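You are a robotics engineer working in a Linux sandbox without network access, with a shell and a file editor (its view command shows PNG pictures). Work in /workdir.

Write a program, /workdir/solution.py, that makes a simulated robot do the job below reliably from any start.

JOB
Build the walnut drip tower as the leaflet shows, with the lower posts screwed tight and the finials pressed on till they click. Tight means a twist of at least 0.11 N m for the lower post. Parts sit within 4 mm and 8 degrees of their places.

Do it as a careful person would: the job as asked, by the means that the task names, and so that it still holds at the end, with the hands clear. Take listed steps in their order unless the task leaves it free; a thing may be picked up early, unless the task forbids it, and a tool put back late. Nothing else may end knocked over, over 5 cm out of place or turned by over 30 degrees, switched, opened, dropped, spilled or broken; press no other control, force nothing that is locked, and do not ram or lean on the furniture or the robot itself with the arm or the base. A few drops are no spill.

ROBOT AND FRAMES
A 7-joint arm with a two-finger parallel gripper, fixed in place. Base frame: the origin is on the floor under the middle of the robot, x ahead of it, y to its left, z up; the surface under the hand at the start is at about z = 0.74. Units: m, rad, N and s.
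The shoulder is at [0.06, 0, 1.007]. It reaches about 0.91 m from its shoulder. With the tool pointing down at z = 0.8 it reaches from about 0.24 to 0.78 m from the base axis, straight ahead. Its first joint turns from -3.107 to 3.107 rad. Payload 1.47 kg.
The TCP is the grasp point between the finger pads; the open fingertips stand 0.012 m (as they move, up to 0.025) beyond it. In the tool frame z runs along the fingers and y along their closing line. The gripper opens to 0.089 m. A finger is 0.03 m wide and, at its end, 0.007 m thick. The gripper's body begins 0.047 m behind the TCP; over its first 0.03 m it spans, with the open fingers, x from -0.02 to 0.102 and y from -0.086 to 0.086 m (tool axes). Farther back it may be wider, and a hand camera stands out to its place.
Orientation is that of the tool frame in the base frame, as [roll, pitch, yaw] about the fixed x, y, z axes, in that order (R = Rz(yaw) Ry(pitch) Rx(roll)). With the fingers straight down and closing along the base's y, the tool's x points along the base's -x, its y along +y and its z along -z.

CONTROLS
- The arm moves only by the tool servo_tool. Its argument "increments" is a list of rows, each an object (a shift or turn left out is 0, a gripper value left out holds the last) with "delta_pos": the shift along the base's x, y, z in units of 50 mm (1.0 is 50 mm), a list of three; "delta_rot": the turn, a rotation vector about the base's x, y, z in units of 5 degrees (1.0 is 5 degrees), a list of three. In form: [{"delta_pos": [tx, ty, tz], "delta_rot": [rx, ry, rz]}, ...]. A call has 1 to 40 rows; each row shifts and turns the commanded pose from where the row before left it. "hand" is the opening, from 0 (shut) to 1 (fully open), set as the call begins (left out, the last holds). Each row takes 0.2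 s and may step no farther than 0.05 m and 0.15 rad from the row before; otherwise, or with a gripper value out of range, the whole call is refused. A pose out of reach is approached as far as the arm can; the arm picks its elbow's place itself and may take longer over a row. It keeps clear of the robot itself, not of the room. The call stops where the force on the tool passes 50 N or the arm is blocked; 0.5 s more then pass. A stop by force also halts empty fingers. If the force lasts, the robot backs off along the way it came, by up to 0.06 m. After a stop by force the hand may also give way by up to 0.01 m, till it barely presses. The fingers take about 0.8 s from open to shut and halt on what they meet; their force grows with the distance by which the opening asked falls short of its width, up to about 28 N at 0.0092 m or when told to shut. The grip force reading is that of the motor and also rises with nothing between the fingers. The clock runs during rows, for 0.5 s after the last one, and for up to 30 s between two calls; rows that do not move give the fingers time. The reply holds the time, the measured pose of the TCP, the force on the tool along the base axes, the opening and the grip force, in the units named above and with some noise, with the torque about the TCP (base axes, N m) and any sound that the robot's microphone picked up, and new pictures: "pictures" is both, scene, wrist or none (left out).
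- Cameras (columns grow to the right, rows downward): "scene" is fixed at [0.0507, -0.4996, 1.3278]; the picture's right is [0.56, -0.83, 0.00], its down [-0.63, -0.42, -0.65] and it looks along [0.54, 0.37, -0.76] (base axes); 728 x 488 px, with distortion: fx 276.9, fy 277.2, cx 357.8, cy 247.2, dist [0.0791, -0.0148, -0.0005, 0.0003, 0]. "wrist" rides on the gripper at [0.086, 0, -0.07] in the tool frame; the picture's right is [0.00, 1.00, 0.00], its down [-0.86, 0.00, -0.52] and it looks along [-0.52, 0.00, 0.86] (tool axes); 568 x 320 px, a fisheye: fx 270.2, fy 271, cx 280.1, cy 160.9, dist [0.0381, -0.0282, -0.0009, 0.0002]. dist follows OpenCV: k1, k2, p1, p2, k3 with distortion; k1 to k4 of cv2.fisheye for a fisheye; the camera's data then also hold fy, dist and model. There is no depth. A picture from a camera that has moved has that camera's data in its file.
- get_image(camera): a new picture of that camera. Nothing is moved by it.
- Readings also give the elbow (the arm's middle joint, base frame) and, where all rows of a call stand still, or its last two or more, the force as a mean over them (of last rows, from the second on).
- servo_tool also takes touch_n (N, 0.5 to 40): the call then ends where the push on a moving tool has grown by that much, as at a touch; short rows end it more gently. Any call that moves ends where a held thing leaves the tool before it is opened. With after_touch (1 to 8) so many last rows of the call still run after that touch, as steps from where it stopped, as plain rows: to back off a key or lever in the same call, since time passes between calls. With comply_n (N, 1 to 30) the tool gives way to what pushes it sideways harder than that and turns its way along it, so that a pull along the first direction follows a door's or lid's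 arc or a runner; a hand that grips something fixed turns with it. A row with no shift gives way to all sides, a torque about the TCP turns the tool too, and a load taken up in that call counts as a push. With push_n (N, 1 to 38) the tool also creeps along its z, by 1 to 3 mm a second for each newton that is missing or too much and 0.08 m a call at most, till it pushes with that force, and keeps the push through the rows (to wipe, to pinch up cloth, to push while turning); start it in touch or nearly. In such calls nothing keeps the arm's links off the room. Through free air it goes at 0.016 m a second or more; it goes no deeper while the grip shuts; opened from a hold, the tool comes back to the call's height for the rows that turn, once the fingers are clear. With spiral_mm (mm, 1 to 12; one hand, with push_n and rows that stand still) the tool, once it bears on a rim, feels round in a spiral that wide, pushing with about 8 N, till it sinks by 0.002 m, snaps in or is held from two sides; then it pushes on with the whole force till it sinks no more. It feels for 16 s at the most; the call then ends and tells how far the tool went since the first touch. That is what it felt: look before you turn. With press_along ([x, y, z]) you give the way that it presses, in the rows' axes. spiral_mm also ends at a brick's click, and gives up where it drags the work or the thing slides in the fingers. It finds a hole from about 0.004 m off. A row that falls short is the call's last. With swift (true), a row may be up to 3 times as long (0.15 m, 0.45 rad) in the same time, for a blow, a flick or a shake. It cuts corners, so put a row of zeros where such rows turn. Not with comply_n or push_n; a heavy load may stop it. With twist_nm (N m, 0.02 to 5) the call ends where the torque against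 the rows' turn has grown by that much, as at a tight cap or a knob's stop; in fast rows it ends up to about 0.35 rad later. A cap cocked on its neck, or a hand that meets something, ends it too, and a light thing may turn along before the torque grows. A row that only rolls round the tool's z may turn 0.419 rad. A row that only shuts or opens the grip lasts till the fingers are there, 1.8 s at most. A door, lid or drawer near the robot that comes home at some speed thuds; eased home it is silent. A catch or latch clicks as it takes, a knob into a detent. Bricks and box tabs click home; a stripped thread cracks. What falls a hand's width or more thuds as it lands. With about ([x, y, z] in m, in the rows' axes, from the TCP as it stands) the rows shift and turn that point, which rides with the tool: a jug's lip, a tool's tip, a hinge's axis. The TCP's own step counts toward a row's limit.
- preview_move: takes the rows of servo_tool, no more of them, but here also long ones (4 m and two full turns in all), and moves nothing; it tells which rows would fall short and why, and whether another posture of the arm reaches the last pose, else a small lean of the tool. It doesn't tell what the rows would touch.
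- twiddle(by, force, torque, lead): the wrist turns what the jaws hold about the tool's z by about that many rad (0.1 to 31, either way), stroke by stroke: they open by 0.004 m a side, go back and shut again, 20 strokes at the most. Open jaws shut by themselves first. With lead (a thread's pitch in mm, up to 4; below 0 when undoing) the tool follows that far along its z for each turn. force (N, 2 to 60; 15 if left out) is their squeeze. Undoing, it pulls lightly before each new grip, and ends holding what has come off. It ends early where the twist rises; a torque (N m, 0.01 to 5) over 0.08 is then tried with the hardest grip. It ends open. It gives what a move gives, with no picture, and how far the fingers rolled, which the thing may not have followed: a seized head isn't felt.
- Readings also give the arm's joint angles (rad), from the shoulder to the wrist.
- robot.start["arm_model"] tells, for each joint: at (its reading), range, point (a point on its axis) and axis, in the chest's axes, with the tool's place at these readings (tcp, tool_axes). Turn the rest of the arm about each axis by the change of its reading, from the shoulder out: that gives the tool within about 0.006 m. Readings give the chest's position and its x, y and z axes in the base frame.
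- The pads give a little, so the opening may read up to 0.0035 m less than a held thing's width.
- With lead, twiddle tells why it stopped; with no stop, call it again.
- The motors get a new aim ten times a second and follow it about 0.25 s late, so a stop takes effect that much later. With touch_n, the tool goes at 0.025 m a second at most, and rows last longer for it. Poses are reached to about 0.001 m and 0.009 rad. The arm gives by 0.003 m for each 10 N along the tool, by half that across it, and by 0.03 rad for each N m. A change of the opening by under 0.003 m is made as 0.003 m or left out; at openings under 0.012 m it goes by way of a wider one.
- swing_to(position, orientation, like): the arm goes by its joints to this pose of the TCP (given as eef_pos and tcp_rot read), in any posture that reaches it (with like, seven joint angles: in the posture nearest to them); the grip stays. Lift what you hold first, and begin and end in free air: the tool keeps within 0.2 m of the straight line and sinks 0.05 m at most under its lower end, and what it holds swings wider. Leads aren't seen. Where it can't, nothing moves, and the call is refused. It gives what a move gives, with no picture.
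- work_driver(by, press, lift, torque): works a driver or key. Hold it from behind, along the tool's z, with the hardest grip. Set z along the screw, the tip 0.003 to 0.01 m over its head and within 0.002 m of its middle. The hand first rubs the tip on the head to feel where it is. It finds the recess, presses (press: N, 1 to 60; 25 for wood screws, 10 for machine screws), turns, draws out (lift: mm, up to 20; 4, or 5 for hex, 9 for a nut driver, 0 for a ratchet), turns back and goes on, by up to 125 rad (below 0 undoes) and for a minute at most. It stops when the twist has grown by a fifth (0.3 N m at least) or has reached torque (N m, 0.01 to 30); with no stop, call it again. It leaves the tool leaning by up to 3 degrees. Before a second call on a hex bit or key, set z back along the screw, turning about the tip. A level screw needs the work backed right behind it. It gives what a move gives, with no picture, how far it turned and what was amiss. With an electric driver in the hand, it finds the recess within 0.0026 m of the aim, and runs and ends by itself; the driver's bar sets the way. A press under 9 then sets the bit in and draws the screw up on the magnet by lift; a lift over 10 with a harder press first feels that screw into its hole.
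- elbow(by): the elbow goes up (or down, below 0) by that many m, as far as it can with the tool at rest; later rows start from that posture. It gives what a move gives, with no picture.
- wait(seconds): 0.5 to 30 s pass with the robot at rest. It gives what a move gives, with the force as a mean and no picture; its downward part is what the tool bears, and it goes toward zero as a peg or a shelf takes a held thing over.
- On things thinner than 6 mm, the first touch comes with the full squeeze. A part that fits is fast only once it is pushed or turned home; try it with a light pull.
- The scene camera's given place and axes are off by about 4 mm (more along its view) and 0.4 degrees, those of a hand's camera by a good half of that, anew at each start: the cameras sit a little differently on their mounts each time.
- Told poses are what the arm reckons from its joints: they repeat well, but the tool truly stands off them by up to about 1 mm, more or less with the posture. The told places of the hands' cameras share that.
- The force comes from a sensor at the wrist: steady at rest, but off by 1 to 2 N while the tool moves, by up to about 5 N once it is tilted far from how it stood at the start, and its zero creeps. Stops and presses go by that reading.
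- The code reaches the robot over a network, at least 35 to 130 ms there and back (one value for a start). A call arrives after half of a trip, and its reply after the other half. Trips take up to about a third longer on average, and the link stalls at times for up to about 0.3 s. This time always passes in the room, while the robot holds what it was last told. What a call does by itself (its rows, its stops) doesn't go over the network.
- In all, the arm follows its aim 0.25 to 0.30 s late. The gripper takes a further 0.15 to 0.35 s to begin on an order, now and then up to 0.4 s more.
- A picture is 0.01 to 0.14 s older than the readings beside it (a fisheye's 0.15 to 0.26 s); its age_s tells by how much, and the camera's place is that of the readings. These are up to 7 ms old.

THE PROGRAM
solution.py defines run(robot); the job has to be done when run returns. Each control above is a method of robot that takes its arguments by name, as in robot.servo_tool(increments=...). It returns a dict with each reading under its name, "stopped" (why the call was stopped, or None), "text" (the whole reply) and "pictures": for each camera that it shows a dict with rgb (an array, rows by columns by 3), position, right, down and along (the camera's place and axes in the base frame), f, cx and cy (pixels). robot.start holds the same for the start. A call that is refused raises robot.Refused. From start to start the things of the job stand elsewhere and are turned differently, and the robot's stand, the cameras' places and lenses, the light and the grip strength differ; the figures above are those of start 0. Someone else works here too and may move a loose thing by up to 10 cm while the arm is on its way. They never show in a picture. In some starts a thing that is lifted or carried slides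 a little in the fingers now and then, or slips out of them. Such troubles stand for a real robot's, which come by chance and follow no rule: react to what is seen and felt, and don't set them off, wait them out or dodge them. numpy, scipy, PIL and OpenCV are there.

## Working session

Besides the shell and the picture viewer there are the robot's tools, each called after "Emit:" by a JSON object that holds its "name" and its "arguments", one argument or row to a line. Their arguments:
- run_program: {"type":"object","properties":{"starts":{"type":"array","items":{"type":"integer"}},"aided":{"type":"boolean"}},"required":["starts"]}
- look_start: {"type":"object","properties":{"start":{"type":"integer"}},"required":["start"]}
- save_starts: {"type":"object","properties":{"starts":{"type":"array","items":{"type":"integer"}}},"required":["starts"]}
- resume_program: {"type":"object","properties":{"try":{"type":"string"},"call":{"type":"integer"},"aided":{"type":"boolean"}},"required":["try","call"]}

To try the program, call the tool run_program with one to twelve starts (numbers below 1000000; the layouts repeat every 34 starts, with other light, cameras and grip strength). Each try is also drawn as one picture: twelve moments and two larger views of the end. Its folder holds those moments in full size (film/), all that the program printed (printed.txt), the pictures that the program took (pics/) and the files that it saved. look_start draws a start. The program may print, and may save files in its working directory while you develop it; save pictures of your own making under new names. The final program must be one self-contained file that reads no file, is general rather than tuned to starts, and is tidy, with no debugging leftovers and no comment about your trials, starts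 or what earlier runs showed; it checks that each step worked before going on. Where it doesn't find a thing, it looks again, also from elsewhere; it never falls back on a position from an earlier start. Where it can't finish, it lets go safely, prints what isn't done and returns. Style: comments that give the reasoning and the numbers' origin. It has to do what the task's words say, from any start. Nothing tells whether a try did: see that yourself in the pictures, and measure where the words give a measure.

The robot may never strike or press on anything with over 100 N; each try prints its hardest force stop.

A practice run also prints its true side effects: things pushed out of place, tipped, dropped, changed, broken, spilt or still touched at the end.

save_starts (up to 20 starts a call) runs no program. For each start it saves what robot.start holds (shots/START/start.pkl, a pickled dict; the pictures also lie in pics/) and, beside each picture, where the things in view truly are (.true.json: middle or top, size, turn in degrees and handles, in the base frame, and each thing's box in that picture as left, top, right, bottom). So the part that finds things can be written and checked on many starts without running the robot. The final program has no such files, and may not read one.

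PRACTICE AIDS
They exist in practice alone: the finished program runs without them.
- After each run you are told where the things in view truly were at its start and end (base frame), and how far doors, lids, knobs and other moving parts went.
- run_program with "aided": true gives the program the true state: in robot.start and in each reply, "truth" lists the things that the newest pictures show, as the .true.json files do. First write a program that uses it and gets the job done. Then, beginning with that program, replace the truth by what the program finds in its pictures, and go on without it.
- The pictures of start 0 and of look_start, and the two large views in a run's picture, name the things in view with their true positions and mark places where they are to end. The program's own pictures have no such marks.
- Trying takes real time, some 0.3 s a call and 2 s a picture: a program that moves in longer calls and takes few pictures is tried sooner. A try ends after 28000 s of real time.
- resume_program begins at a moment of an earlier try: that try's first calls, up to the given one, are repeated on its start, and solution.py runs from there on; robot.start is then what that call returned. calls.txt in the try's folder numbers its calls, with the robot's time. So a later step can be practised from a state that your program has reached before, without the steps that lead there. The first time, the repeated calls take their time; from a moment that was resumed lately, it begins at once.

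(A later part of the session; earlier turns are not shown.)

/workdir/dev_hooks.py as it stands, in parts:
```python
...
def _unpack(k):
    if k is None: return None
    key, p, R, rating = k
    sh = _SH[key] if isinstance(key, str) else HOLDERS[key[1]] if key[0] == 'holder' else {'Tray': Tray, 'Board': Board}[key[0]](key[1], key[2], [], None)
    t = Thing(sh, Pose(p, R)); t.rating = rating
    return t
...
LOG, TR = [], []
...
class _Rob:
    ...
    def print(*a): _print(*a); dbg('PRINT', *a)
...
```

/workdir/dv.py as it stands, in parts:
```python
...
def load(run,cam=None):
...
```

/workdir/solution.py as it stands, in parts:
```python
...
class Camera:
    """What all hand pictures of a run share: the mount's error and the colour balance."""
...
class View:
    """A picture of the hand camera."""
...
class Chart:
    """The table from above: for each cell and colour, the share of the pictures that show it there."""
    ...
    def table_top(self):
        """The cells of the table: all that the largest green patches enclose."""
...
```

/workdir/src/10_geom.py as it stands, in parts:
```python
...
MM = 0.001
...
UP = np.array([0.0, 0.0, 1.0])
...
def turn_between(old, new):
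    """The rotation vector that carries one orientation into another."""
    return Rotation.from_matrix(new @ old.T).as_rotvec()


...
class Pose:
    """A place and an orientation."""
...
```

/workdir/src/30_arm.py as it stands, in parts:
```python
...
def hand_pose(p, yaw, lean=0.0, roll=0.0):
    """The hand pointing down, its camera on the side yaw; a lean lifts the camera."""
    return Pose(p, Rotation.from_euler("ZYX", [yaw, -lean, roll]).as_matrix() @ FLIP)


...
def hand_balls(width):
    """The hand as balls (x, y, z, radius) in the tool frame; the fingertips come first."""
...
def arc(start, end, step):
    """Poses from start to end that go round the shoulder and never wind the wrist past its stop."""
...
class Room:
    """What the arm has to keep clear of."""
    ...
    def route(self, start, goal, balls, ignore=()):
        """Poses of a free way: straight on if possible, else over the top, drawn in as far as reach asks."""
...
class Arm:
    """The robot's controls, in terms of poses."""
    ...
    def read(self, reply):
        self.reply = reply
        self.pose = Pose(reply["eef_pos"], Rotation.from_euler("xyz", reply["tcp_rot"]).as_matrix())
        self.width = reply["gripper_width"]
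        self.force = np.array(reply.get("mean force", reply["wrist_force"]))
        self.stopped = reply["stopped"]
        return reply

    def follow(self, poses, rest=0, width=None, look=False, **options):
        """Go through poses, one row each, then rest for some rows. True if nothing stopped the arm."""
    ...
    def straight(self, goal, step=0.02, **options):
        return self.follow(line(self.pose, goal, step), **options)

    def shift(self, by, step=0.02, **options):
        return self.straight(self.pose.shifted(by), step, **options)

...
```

Emit:
{"name": "run_program", "arguments": {
  "starts": [3,6],
  "aided": true
}}

```text
start 3: the program ran to its end; ended at 115 s after 27 calls; force stops 0; side effects: slowdrip low is still touched; picture: runs/009_start3/film.png
truly, at the start (base frame, m): walnut tower base middle [0.524, 0.226, 0.754], turned -78.0 degrees; upper post middle [0.449, 0.462, 0.82], turned -57.0 degrees; tower shelf middle [0.791, 0.119, 0.758], turned -45.0 degrees; white seat ring middle [0.629, 0.056, 0.754], turned -45.0 degrees; upper post middle [0.479, 0.416, 0.82], turned -57.0 degrees; tower shelf middle [0.733, 0.062, 0.758], turned -45.0 degrees; white seat ring middle [0.673, -0.076, 0.754], turned -125.0 degrees; drip carafe middle [0.308, 0.514, 0.796], turned -57.0 degrees; carafe cover middle [0.22, 0.475, 0.753], turned -57.0 degrees; brew glass middle [0.379, 0.134, 0.787], turned -171.0 degrees; stone filter middle [0.287, 0.399, 0.775], turned -57.0 degrees; shower dish middle [0.285, 0.289, 0.754], turned 16.0 degrees; drip valve middle [0.776, -0.109, 0.77], turned 177.0 degrees; water glass middle [0.14, 0.352, 0.788], turned 157.0 degrees; tower lid middle [0.595, -0.035, 0.76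], turned 126.0 degrees; lower post middle [0.364, 0.592, 0.824], turned -57.0 degrees
truly, at the end (base frame, m): walnut tower base middle [0.524, 0.226, 0.754], turned -78.0 degrees; upper post middle [0.449, 0.462, 0.82], turned -57.0 degrees; tower shelf middle [0.791, 0.119, 0.758], turned -45.0 degrees; white seat ring middle [0.629, 0.056, 0.754], turned -45.0 degrees; upper post middle [0.479, 0.416, 0.82], turned -57.0 degrees; tower shelf middle [0.733, 0.062, 0.758], turned -45.0 degrees; white seat ring middle [0.673, -0.076, 0.754], turned -125.0 degrees; drip carafe middle [0.308, 0.514, 0.796], turned -57.0 degrees; carafe cover middle [0.22, 0.475, 0.753], turned -57.0 degrees; brew glass middle [0.379, 0.134, 0.787], turned -171.0 degrees; stone filter middle [0.287, 0.399, 0.775], turned -57.0 degrees; shower dish middle [0.285, 0.289, 0.754], turned 16.0 degrees; drip valve middle [0.776, -0.109, 0.77], turned 177.0 degrees; water glass middle [0.14, 0.352, 0.788], turned 157.0 degrees; tower lid middle [0.595, -0.035, 0.76], turned 126.0 degrees; lower post middle [0.364, 0.592, 0.825], turned -57.0 degrees
Not finished: no free way for the arm

start 6: the program ran to its end; ended at 460 s after 107 calls; force stops 0; side effects: none; picture: runs/009_start6/film.png
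truly, at the start (base frame, m): walnut tower base middle [0.53, 0.314, 0.754], turned 38.0 degrees; upper post middle [0.403, 0.525, 0.82], turned -44.0 degrees; tower shelf middle [0.756, 0.155, 0.758], turned -45.0 degrees; white seat ring middle [0.593, 0.091, 0.754], turned -45.0 degrees; upper post middle [0.442, 0.487, 0.82], turned -44.0 degrees; tower shelf middle [0.698, 0.097, 0.758], turned -45.0 degrees; white seat ring middle [0.646, 0.038, 0.754], turned -45.0 degrees; drip carafe middle [0.254, 0.544, 0.796], turned -44.0 degrees; carafe cover middle [0.177, 0.486, 0.753], turned -44.0 degrees; brew glass middle [0.369, 0.187, 0.787], turned -173.0 degrees; stone filter middle [0.306, 0.428, 0.775], turned 168.0 degrees; shower dish middle [0.23, 0.327, 0.754], turned 80.0 degrees; drip valve middle [0.783, -0.139, 0.764], turned -80.0 degrees; water glass middle [0.128, 0.416, 0.794], turned -172.0 degrees; tower lid middle [0.55, 0.017, 0.76], turned -75.0 degrees; lower post middle [0.291, 0.633, 0.824], turned -44.0 degrees
truly, at the end (base frame, m): walnut tower base middle [0.529, 0.314, 0.754], turned 38.0 degrees; upper post middle [0.402, 0.525, 0.82], turned -44.0 degrees; tower shelf middle [0.756, 0.155, 0.758], turned -45.0 degrees; white seat ring middle [0.593, 0.091, 0.754], turned -45.0 degrees; upper post middle [0.442, 0.487, 0.82], turned -44.0 degrees; tower shelf middle [0.529, 0.313, 0.885], turned 38.0 degrees; white seat ring middle [0.646, 0.038, 0.754], turned -45.0 degrees; drip carafe middle [0.53, 0.315, 0.808], turned -81.0 degrees; carafe cover middle [0.53, 0.315, 0.858], turned -96.0 degrees; brew glass middle [0.369, 0.187, 0.787], turned -173.0 degrees; stone filter middle [0.306, 0.428, 0.775], turned 168.0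 degrees; shower dish middle [0.23, 0.327, 0.754], turned 80.0 degrees; drip valve middle [0.783, -0.139, 0.764], turned -80.0 degrees; water glass middle [0.128, 0.416, 0.794], turned -172.0 degrees; tower lid middle [0.55, 0.017, 0.76], turned -75.0 degrees; lower post middle [0.586, 0.358, 0.837], turned -73.0 degrees
```

```bash
cd /workdir && cut -c1-420 runs/009_start6/trace.txt; echo; tail -8 runs/009_start3/trace.txt | cut -c1-700
```

```text
[4 10] elbow | wrist_force: [-0.3, -0.3, -0.2] / out of reach, approached as far as the arm can: row 1
[11 26] elbow | wrist_force: [0.0, -0.7, 0.3] / out of reach, approached as far as the arm can: row 1
[13 30] elbow | wrist_force: [0.1, -0.6, 0.4] / out of reach, approached as far as the arm can: row 1
[15 34] elbow | wrist_force: [0.1, -0.7, 0.3] / out of reach, approached as far as the arm can: row 1
[17 61] elbow | wrist_force: [-0.1, 0.0, -0.1] / out of reach, approached as far as the arm can: row 1
[19 64] elbow | wrist_force: [0.0, 0.0, -0.1] / out of reach, approached as far as the arm can: row 1
[21 71] fix [ 1.9  0.7 -7.3 -4.4 -0.4  4.5] trays 2 holders 3 clutter [(array([210.7, 694.4]), array([134.7, 189.1])), (array([939.5, -48. ]), array([108.2, 112.4]))]
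[21 71] shelf 0.83 [697.9  98.  756.8] 0 | seat ring 0.72 [592.9  92.4 753.2] 0 | seat ring 0.71 [646.2  39.2 752.8] 1 | lid 0.61 [550.7  18.1 760.6] 1 | carafe cover 0.73 [176.5 486.7 753.6] 1 | shower dish 0.66 [230.1 327.3 754.1] 1 | stone filter 0.63 [305.9 429.2 775.9] 1 | lower post 0.55 [330.2 596.  824.9] 1 | lower post 0.50 [291.2 634.6 823.7] 1 | upper post 0.66 [442.  486.8 819.4] 1 | upper post 0.64 [402.
[21 71] ==== step 1 lower post cpu 68 q3 0.199
[21 71] plan pick [90.   1.   0.6] place [37.8 -0.   0. ] cost 0.0 at [330.2 596.  824.9] tilt 1
[23 106]   remeasure lower post 2 (array([ 0.3, -0.8, -1.4]), np.float64(0.4), 0.67, np.float64(745.1))
[23 106]   remeasure lower post 1 (array([ 0. , -1.3, -0.9]), np.float64(1.2), 0.68, np.float64(744.2))
[27 112]   hold [-1.3  0.4 -0.3] [-0.1 -0.5 -0. ] support 0.71 w 0.0192
[28 118]   hold [-1.1 -0.7  0. ] [ 0.1 -0.3  0. ] support 0.72 w 0.0192
[28 118]   refit [ 0.2 -0.5  0. ] 0.09 support 0.65
[32 122]   lined up [ 0.6 -0.8  0.1] 0.3
[33 124] servo_tool | wrist_force: [-0.6, 0.0, -0.1] / stopped in row 5: the force on the tool changed by as much as was asked; the commanded pose now lies on the row's line, as far along as the tool got
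[33 124]   inserted [-0.8 -0.1  3.5] [-0.6  0.  -0.1]
[34 187] twiddle | wrist_force: [-0.3, 0.1, 0.1] / mean force: [-0.13, 0.15, 0.23] / fingers rolled: 18.5 / strokes: 7
[35 231] twiddle | wrist_force: [-0.4, -0.1, 0.2] / mean force: [-0.26, -0.01, 0.2] / fingers rolled: 6.336 / strokes: 5 / stopped: the twist at the wrist rose to the torque asked for
[39 237] elbow | wrist_force: [-0.2, -0.3, 0.3] / out of reach, approached as far as the arm can: row 1
[39 237]   refit [-0.6 -0.2  0. ] 0.44 support 0.7
[39 237]   remeasure lower post 2 (array([-0.1, -0.1, -0.7]), np.float64(0.3), 0.63, np.float64(757.4))
[39 237] placed lower post [-0.5  0.  -0.7] tilt 0.3 rating 0.63
[39 237] ==== step 2 lower post cpu 69 q3 0.332
[39 237] plan pick [75.   0.8  0.4] place [38.3 -0.   0. ] cost 0.0 at [291.2 634.6 823.7] tilt 1
[41 241] elbow | wrist_force: [-0.1, -0.1, 0.2] / out of reach, approached as far as the arm can: row 1
[43 244] elbow | wrist_force: [-0.6, 0.0, 0.2] / out of reach, approached as far as the arm can: row 1
[43 244]   remeasure lower post 2 (array([-0.1, -0.8,  0.2]), np.float64(0.4), 0.6, np.float64(745.3))
[43 244]   remeasure lower post 1 (array([-0.5, -1.9, -1.4]), np.float64(0.4), 0.59, np.float64(744.0))
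[47 250]   hold [-1.3 -0.8  0. ] [ 0.3 -0.4 -0. ] support 0.65 w 0.0199
[48 260]   hold [-0.5 -0.2 -0.1] [ 0.  -0.1 -0. ] support 0.56 w 0.0199
[48 260]   refit [-0.2  0.2  0. ] -0.02 support 0.7
[52 264]   lined up [0.3 0.7 0.7] 0.1
[53 266]   inserted [-0.1  0.3  3.3] [-0.4 -1.7  5.1]
[54 328] twiddle | wrist_force: [-0.6, 0.2, 0.1] / mean force: [-0.65, -0.46, -0.21] / fingers rolled: 18.85 / strokes: 7
[55 364] twiddle | wrist_force: [-0.8, -0.2, 0.0] / mean force: [-0.74, -0.14, -0.09] / fingers rolled: 5.236 / strokes: 4 / stopped: the twist at the wrist rose to the torque asked for
[58 368]   refit [-0.   0.3  0. ] 0.27 support 0.76
[58 368]   remeasure lower post 2 (array([ 0.2, -0.2, -0.9]), np.float64(0.3), 0.59, np.float64(757.2))
[58 368] placed lower post [ 0.2  0.1 -0.9] tilt 0.3 rating 0.59
[58 368] ==== step 3 carafe cpu 72 q3 -0.164
[58 368] plan pick [75.   0.4  0.2] place [38.6 -0.   0. ] cost 0.0 at [254.3 544.  798. ] tilt 0
[60 374] elbow | wrist_force: [-0.7, -0.3, -0.1] / out of reach, approached as far as the arm can: row 1
[62 377] elbow | wrist_force: [-0.6, -0.2, 0.0] / out of reach, approached as far as the arm can: row 1
[62 377]   remeasure carafe 2 (array([-0.8,  0.5, -1.4]), np.float64(0.5), 0.37, np.float64(746.6))
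[62 377]   remeasure carafe 1 (array([0.1, 0.2, 0.2]), np.float64(0.3), 0.32, np.float64(746.8))
[66 382]   hold [-0.  -0.2  0.1] [-0.1  0.2 -0. ] support 0.47 w 0.05
[67 391]   hold [-0.1 -0.7 -0.1] [ 0.4 -0.1 -0. ] support 0.5 w 0.05
[67 391]   refit [ 0.2 -0.4  0. ] -0.22 support 0.56
[71 395]   lined up [ 0.   0.2 -0.3] 0.2
[72 396]   inserted [1.3 0.6 0.5] [-0.7 -0.7  2.5]
[75 401]   refit [-0.2  0.1  0. ] -0.04 support 0.6
[75 401]   remeasure carafe 2 (array([1.6, 0.9, 1. ]), np.float64(0.6), 0.44, np.float64(759.1))
[75 401] placed carafe [ 1.7 -0.7  1. ] tilt 0.6 rating 0.44
[75 401] ==== step 4 carafe cover cpu 76 q3 0.049
[75 401] plan pick [90.  -0.9  0.1] place [38.3 -0.   0. ] cost 0.3 at [176.5 486.7 753.6] tilt 1
[77 406] elbow | wrist_force: [-0.6, -0.2, -0.2] / out of reach, approached as far as the arm can: row 1
[79 409] elbow | wrist_force: [-0.5, -0.2, -0.2] / out of reach, approached as far as the arm can: row 1
[79 409]   remeasure carafe cover 2 (array([ 0.3, -0.2, -1.5]), np.float64(0.3), 0.66, np.float64(744.6))
[79 409]   remeasure carafe cover 1 (array([ 0.1, -0.4, -0.4]), np.float64(0.4), 0.6, np.float64(744.2))
[83 415]   hold [-0.5  0.1  0.2] [ 0.2 -0.1  0. ] support 0.48 w 0.054
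[84 422]   hold [-0.6 -0.6  0.2] [-0.  -0.2  0. ] support 0.5 w 0.054
[84 422]   refit [ 0.1 -0.   0. ] 0.01 support 0.58
[88 426]   lined up [-0.7 -0.6  0.7] 0.1
[89 427]   inserted [-0.3 -0.1 -1. ] [-0.4 -0.2  1.4]
[92 432]   refit [-0.1  0.1  0. ] 0.05 support 0.6
[92 432]   remeasure carafe cover 2 (array([-0.1,  0.3, -0.4]), np.float64(0.3), 0.59, np.float64(849.7))
[92 432] placed carafe cover [ 2.   0.6 -0.4] tilt 0.3 rating 0.59
[92 432] ==== step 5 shelf cpu 79 q3 0.063
[92 432] plan pick [-44.9  -0.2   0.1] place [38.2 -0.   0. ] cost 0.0 at [697.9  98.  756.8] tilt 0
[94 437]   remeasure shelf 2 (array([-0.3, -0.5,  0.4]), np.float64(0.5), 0.8, np.float64(752.3))
[94 437]   remeasure shelf 1 (array([ 0. , -0. , -0.1]), np.float64(0.6), 0.64, np.float64(752.2))
[98 443]   hold [ 0.2  0.2 -0.7] [-0.1 -0.1  0.1] support 0.71 w 0.058
[99 448]   hold [ 0.9 -0.7  0.3] [0.1 0.1 0.1] support 0.71 w 0.058
[99 448]   refit [-1.3 -1.   0. ] 0.0 support 0.62
[103 452]   lined up [ 0.9 -0.3 -0.1] 0.2
[104 456]   inserted [ 1.4  0.3 -0.2] [1.  2.  2.1]
[107 460]   refit [1.8 0.6 0. ] 0.03 support 0.53
[107 460]   remeasure shelf 2 (array([-0.4, -0.3, -0.3]), np.float64(0.5), 0.76, np.float64(879.8))
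[107 460] placed shelf [-0.5 -0.3 -0.3] tilt 0.5 rating 0.76

[21 74] fix [-2.4 -0.7  0.6 -2.3  0.   1.7] trays 1 holders 2 clutter [(array([344.7, 442.4]), array([264.4, 272.7])), (array([956. , -88.5]), array([ 84., 171.]))]
[21 74] shelf 0.75 [734.3  62.7 758.9] 0 | seat ring 0.72 [674.3 -75.5 754.9] 2 | seat ring 0.67 [629.7  56.9 754.6] 1 | lid 0.60 [596.1 -33.8 761.4] 1 | carafe cover 0.37 [465.9 153.3 757.6] 69 | shower dish 0.63 [285.6 289.8 752.4] 1 | stone filter 0.54 [287.9 400.  776. ] 1 | lower post 0.47 [365.4 593.1 825.8] 0 | lower post 0.42 [395.4 546.8 825.9] 1 | upper post 0.52 [480.  416.7 819.8] 0 | upper post 0.49 [450.  462.7 820.6] 0 | drip valve 0.58 [ 778.1 -108.6  770.9] 1 | finial 0.49 [848.2 -88.7 752.9] 0 | finial 0.45 [839.7 171.2 753.5] 0 | carafe 0.42 [308.4 515.7 795.5] 1 | water glass 0.19 [378.2 134.5 787. ] 1 | brew glass 0.18 [315.1 504.9 769.7] 91
[21 74] ==== step 1 lower post cpu 451 q3 0.003
[21 74] plan pick [75.   0.2 -0.5] place [11.8 -0.   0. ] cost 0.0 at [395.4 546.8 825.9] tilt 1
[23 109]   remeasure lower post 2 (array([-1.2,  0.1, -3.3]), np.float64(0.3), 0.65, np.float64(744.0))
[23 109]   remeasure lower post 1 (array([-0.2, -1.1, -0.4]), np.float64(1.2), 0.67, np.float64(743.7))
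[27 115]   hold [-1.4 -0.  -0.6] [-0.2 -0.3  0. ] support 0.75 w 0.0195
[27 115] PRINT Not finished: no free way for the arm
```

```bash
cd /workdir && cat src/10_geom.py src/20_shapes.py src/30_arm.py > solution.py && cat >> solution.py <<'E'
def run(robot):
    np.set_printoptions(precision=1,suppress=True,linewidth=220)
    arm=Arm(robot); room=Room(); out=open('exp.txt','w')
    arm.shift(UP*max(0,1.07-arm.pose.p[2]),.045,width=0.0)
    for z in (1.0,):
        cmd=hand_pose([.58,0,z],0.5)
        arm.follow([p for leg in room.route(arm.pose,cmd,hand_balls(0.02)) for p in arc(*leg,.045)],rest=3)
        arm.read(robot.elbow(by=.15)); arm.straight(cmd,rest=2)
        c=arm.pose.p.copy(); R0=arm.pose.R
        def seq(name,d,n,rest=1,**k):
            nonlocal c
            E=[]
            for i in range(n):
                arm.shift(np.array(d)*MM,.003,rest=rest,**k); c=c+np.array(d)*MM
                E.append(np.r_[(arm.pose.p-c)*1000,turn_between(R0,arm.pose.R)[:2]*1000])
            print(name,d,k,file=out); print(np.array(E).T,file=out)
        seq('down',[0,0,-1.5],10); seq('still',[0,0,0.001],2,rest=6); seq('x',[.4,0,0],8); seq('down',[0,0,-1.5],6); seq('-x',[-.4,0,0],8); seq('down',[0,0,-1.5],6)
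        seq('y',[0,.4,0],8); seq('down',[0,0,-1.5],4); seq('-y',[0,-.4,0],8); seq('up',[0,0,3],5); seq('downtouch',[0,0,-3],6,rest=0,touch_n=5); seq('up',[0,0,12],1); seq('downtouch',[0,0,-12],3,rest=0,touch_n=5)
E
cat >> dv.py <<'E'
exec(open('/workdir/dev_hooks.py').read().split("LOG, TR =")[0])
np.set_printoptions(precision=2,suppress=True,linewidth=200)
def load2(run):
    L=pickle.load(open(f'/workdir/runs/{run}/log.pkl','rb')); cam=Camera(); cam.fix=L[-1]['state']['fix']; cam.gain=L[-1]['state']['gain']; V=[]
    for l in L:
        v=View(cam,dict(l['pic'],rgb=cv2.imdecode(l['jpg'],1)),Pose(l['p'],l['R']),l['w']); v.tag=l['tag']; v.n=l['n']; v.truth=l['truth']; v.state=l['state']; V.append(v)
    return cam,V
def st(v,k): return _unpack(v.state[k]) if k=='held' else [_unpack(x) for x in v.state[k]]
E
python3 - <<'E'
exec(open('/workdir/dv.py').read())
ims=[]
for run in ('009_start3','009_start6'):
    cam,V=load2(run); V=[v for v in V if 'survey' in v.tag]; ch=Chart(V); top=ch.table_top()
    im=np.dstack([ch.share['tray']*255,ch.share['table']*255,top*90+ch.seen*40]).astype(np.uint8); ims.append(im[::-1,::-1])
cv2.imwrite('v/a.png',np.hstack(ims))
E
```

```text
(no output)
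```

Emit:
{"name": "run_program", "arguments": {
  "starts": [3]
}}

```text
start 3: the program ran to its end; ended at 89 s after 79 calls; force stops 0; side effects: none; picture: runs/010_start3/film.png
truly, at the start (base frame, m): walnut tower base middle [0.524, 0.226, 0.754], turned -78.0 degrees; upper post middle [0.449, 0.462, 0.82], turned -57.0 degrees; tower shelf middle [0.791, 0.119, 0.758], turned -45.0 degrees; white seat ring middle [0.629, 0.056, 0.754], turned -45.0 degrees; upper post middle [0.479, 0.416, 0.82], turned -57.0 degrees; tower shelf middle [0.733, 0.062, 0.758], turned -45.0 degrees; white seat ring middle [0.673, -0.076, 0.754], turned -125.0 degrees; drip carafe middle [0.308, 0.514, 0.796], turned -57.0 degrees; carafe cover middle [0.22, 0.475, 0.753], turned -57.0 degrees; brew glass middle [0.379, 0.134, 0.787], turned -171.0 degrees; stone filter middle [0.287, 0.399, 0.775], turned -57.0 degrees; shower dish middle [0.285, 0.289, 0.754], turned 16.0 degrees; drip valve middle [0.776, -0.109, 0.77], turned 177.0 degrees; water glass middle [0.14, 0.352, 0.788], turned 157.0 degrees; tower lid middle [0.595, -0.035, 0.76], turned 126.0 degrees; lower post middle [0.364, 0.592, 0.824], turned -57.0 degrees
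truly, at the end (base frame, m): walnut tower base middle [0.524, 0.226, 0.754], turned -78.0 degrees; upper post middle [0.449, 0.462, 0.82], turned -57.0 degrees; tower shelf middle [0.791, 0.119, 0.758], turned -45.0 degrees; white seat ring middle [0.629, 0.056, 0.754], turned -45.0 degrees; upper post middle [0.479, 0.416, 0.82], turned -57.0 degrees; tower shelf middle [0.733, 0.062, 0.758], turned -45.0 degrees; white seat ring middle [0.673, -0.076, 0.754], turned -125.0 degrees; drip carafe middle [0.308, 0.514, 0.796], turned -57.0 degrees; carafe cover middle [0.22, 0.475, 0.753], turned -57.0 degrees; brew glass middle [0.379, 0.134, 0.787], turned -171.0 degrees; stone filter middle [0.287, 0.399, 0.775], turned -57.0 degrees; shower dish middle [0.285, 0.289, 0.754], turned 16.0 degrees; drip valve middle [0.776, -0.109, 0.77], turned 177.0 degrees; water glass middle [0.14, 0.352, 0.788], turned 157.0 degrees; tower lid middle [0.595, -0.035, 0.76], turned 126.0 degrees; lower post middle [0.364, 0.592, 0.824], turned -57.0 degrees
```

```bash
cd /workdir && cat runs/010_start3/exp.txt
```

```text
down [0, 0, -1.5] {}
[[ 0.1  0.1 -0.2 -0.2 -0.2  0.   0.   0.1 -0.2  0.1]
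 [ 0.   0.3  0.2  0.   0.3  0.3  0.1 -0.1  0.2  0.1]
 [-0.7 -0.2 -0.7 -0.5  0.3 -0.5 -0.  -0.3 -0.1 -0.5]
 [ 0.   0.  -1.  -1.   0.   0.   0.   0.   0.   0. ]
 [ 0.   0.   1.8  1.8  0.   0.   0.   0.   0.   0. ]]
still [0, 0, 0.001] {}
[[ 0.1  0.1]
 [ 0.1  0.1]
 [-0.4 -0.4]
 [ 0.   0. ]
 [ 0.   0. ]]
x [0.4, 0, 0] {}
[[-0.3  0.3 -0.2 -0.6  0.   0.2 -0.2  0. ]
 [ 0.1 -0.5 -0.4 -0.4 -0.8  0.3  0.2 -0.3]
 [-0.4 -0.3 -0.4 -0.4 -0.3 -0.5 -0.4 -0.2]
 [ 0.   0.   0.   0.   0.   0.   0.   0. ]
 [ 0.   0.   0.   0.   0.   0.   0.   0. ]]
down [0, 0, -1.5] {}
[[ 0.1  0.1  0.1 -0.2  0.1  0. ]
 [-0.3 -0.2 -0.3  0.  -0.2 -0.2]
 [-0.1 -0.7  0.2 -0.4 -0.  -0.6]
 [ 0.  -1.   0.  -1.   0.   0. ]
 [ 0.   1.8  0.   1.8  0.   0. ]]
-x [-0.4, 0, 0] {}
[[ 0.5 -0.1  0.4  0.1 -0.6 -0.2  0.2  0. ]
 [-0.2  0.4  0.4 -0.8 -0.2 -0.3 -0.3 -0.1]
 [-0.3 -0.4 -0.5 -0.4 -0.2 -0.3 -0.2 -0.3]
 [ 0.   0.   0.   0.   0.   0.   0.   0. ]
 [ 0.   0.   0.   0.   0.   0.   0.   0. ]]
down [0, 0, -1.5] {}
[[-0.1  0.1  0.1 -0.1 -0.1 -0.3]
 [ 0.1  0.   0.1  0.2  0.2  0. ]
 [ 0.3 -0.5 -0.1 -0.3 -0.1 -0.6]
 [ 0.  -1.   0.  -1.  -1.  -1. ]
 [ 0.   1.8  0.   1.8  1.8  1.8]]
y [0, 0.4, 0] {}
[[-0.2 -0.2 -0.5 -0.4 -0.4  0.1  0.1  0.1]
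 [-0.4 -0.7  0.4 -0.1 -0.5  0.  -0.5 -0.9]
 [-0.3 -0.4 -0.6 -0.6 -0.6 -0.6 -0.6 -0.6]
 [ 0.   0.   0.   0.   0.   0.   0.   0. ]
 [ 0.   0.   0.   0.   0.   0.   0.   0. ]]
down [0, 0, -1.5] {}
[[-0.1 -0.2 -0.8 -0.6]
 [-0.8 -0.9 -0.3 -0.4]
 [-0.1  0.3 -0.2  0.2]
 [ 0.   0.   0.   0. ]
 [ 0.   0.   0.   0. ]]
-y [0, -0.4, 0] {}
[[-0.5  0.1 -0.5 -0.5 -0.5  0.1  0.   0.1]
 [ 0.   0.3 -0.5  0.   0.4 -0.6 -0.2  0.3]
 [ 0.4 -0.  -0.  -0.1 -0.1 -0.  -0.  -0. ]
 [ 0.   0.   0.   0.   0.   0.   0.   0. ]
 [ 0.   0.   0.   0.   0.   0.   0.   0. ]]
up [0, 0, 3] {}
[[-0.5 -0.5 -0.7 -0.8 -0.5]
 [-0.2 -0.1 -0.3 -0.2 -0.3]
 [-0.6 -0.4  0.1  0.5 -0.7]
 [ 0.   0.   0.   0.   0. ]
 [ 0.   0.   0.   0.   0. ]]
downtouch [0, 0, -3] {'touch_n': 5}
[[-0.6 -0.4 -0.7 -0.5 -0.6 -0.6]
 [-0.2 -0.1 -0.1 -0.5 -0.2 -0.3]
 [-0.  -0.1 -0.4 -0.4 -0.2 -0.3]
 [-1.  -1.  -1.  -1.  -1.  -1. ]
 [ 1.8  1.8  1.8  1.8  1.8  1.8]]
up [0, 0, 12] {}
[[-0.6]
 [-0.4]
 [ 0.5]
 [ 0. ]
 [ 0. ]]
downtouch [0, 0, -12] {'touch_n': 5}
[[-0.6  0.  -0.1]
 [-0.4  0.2 -0. ]
 [-0.  -0.7  0.1]
 [-1.  -1.  -1. ]
 [ 1.8  1.8  1.8]]
```

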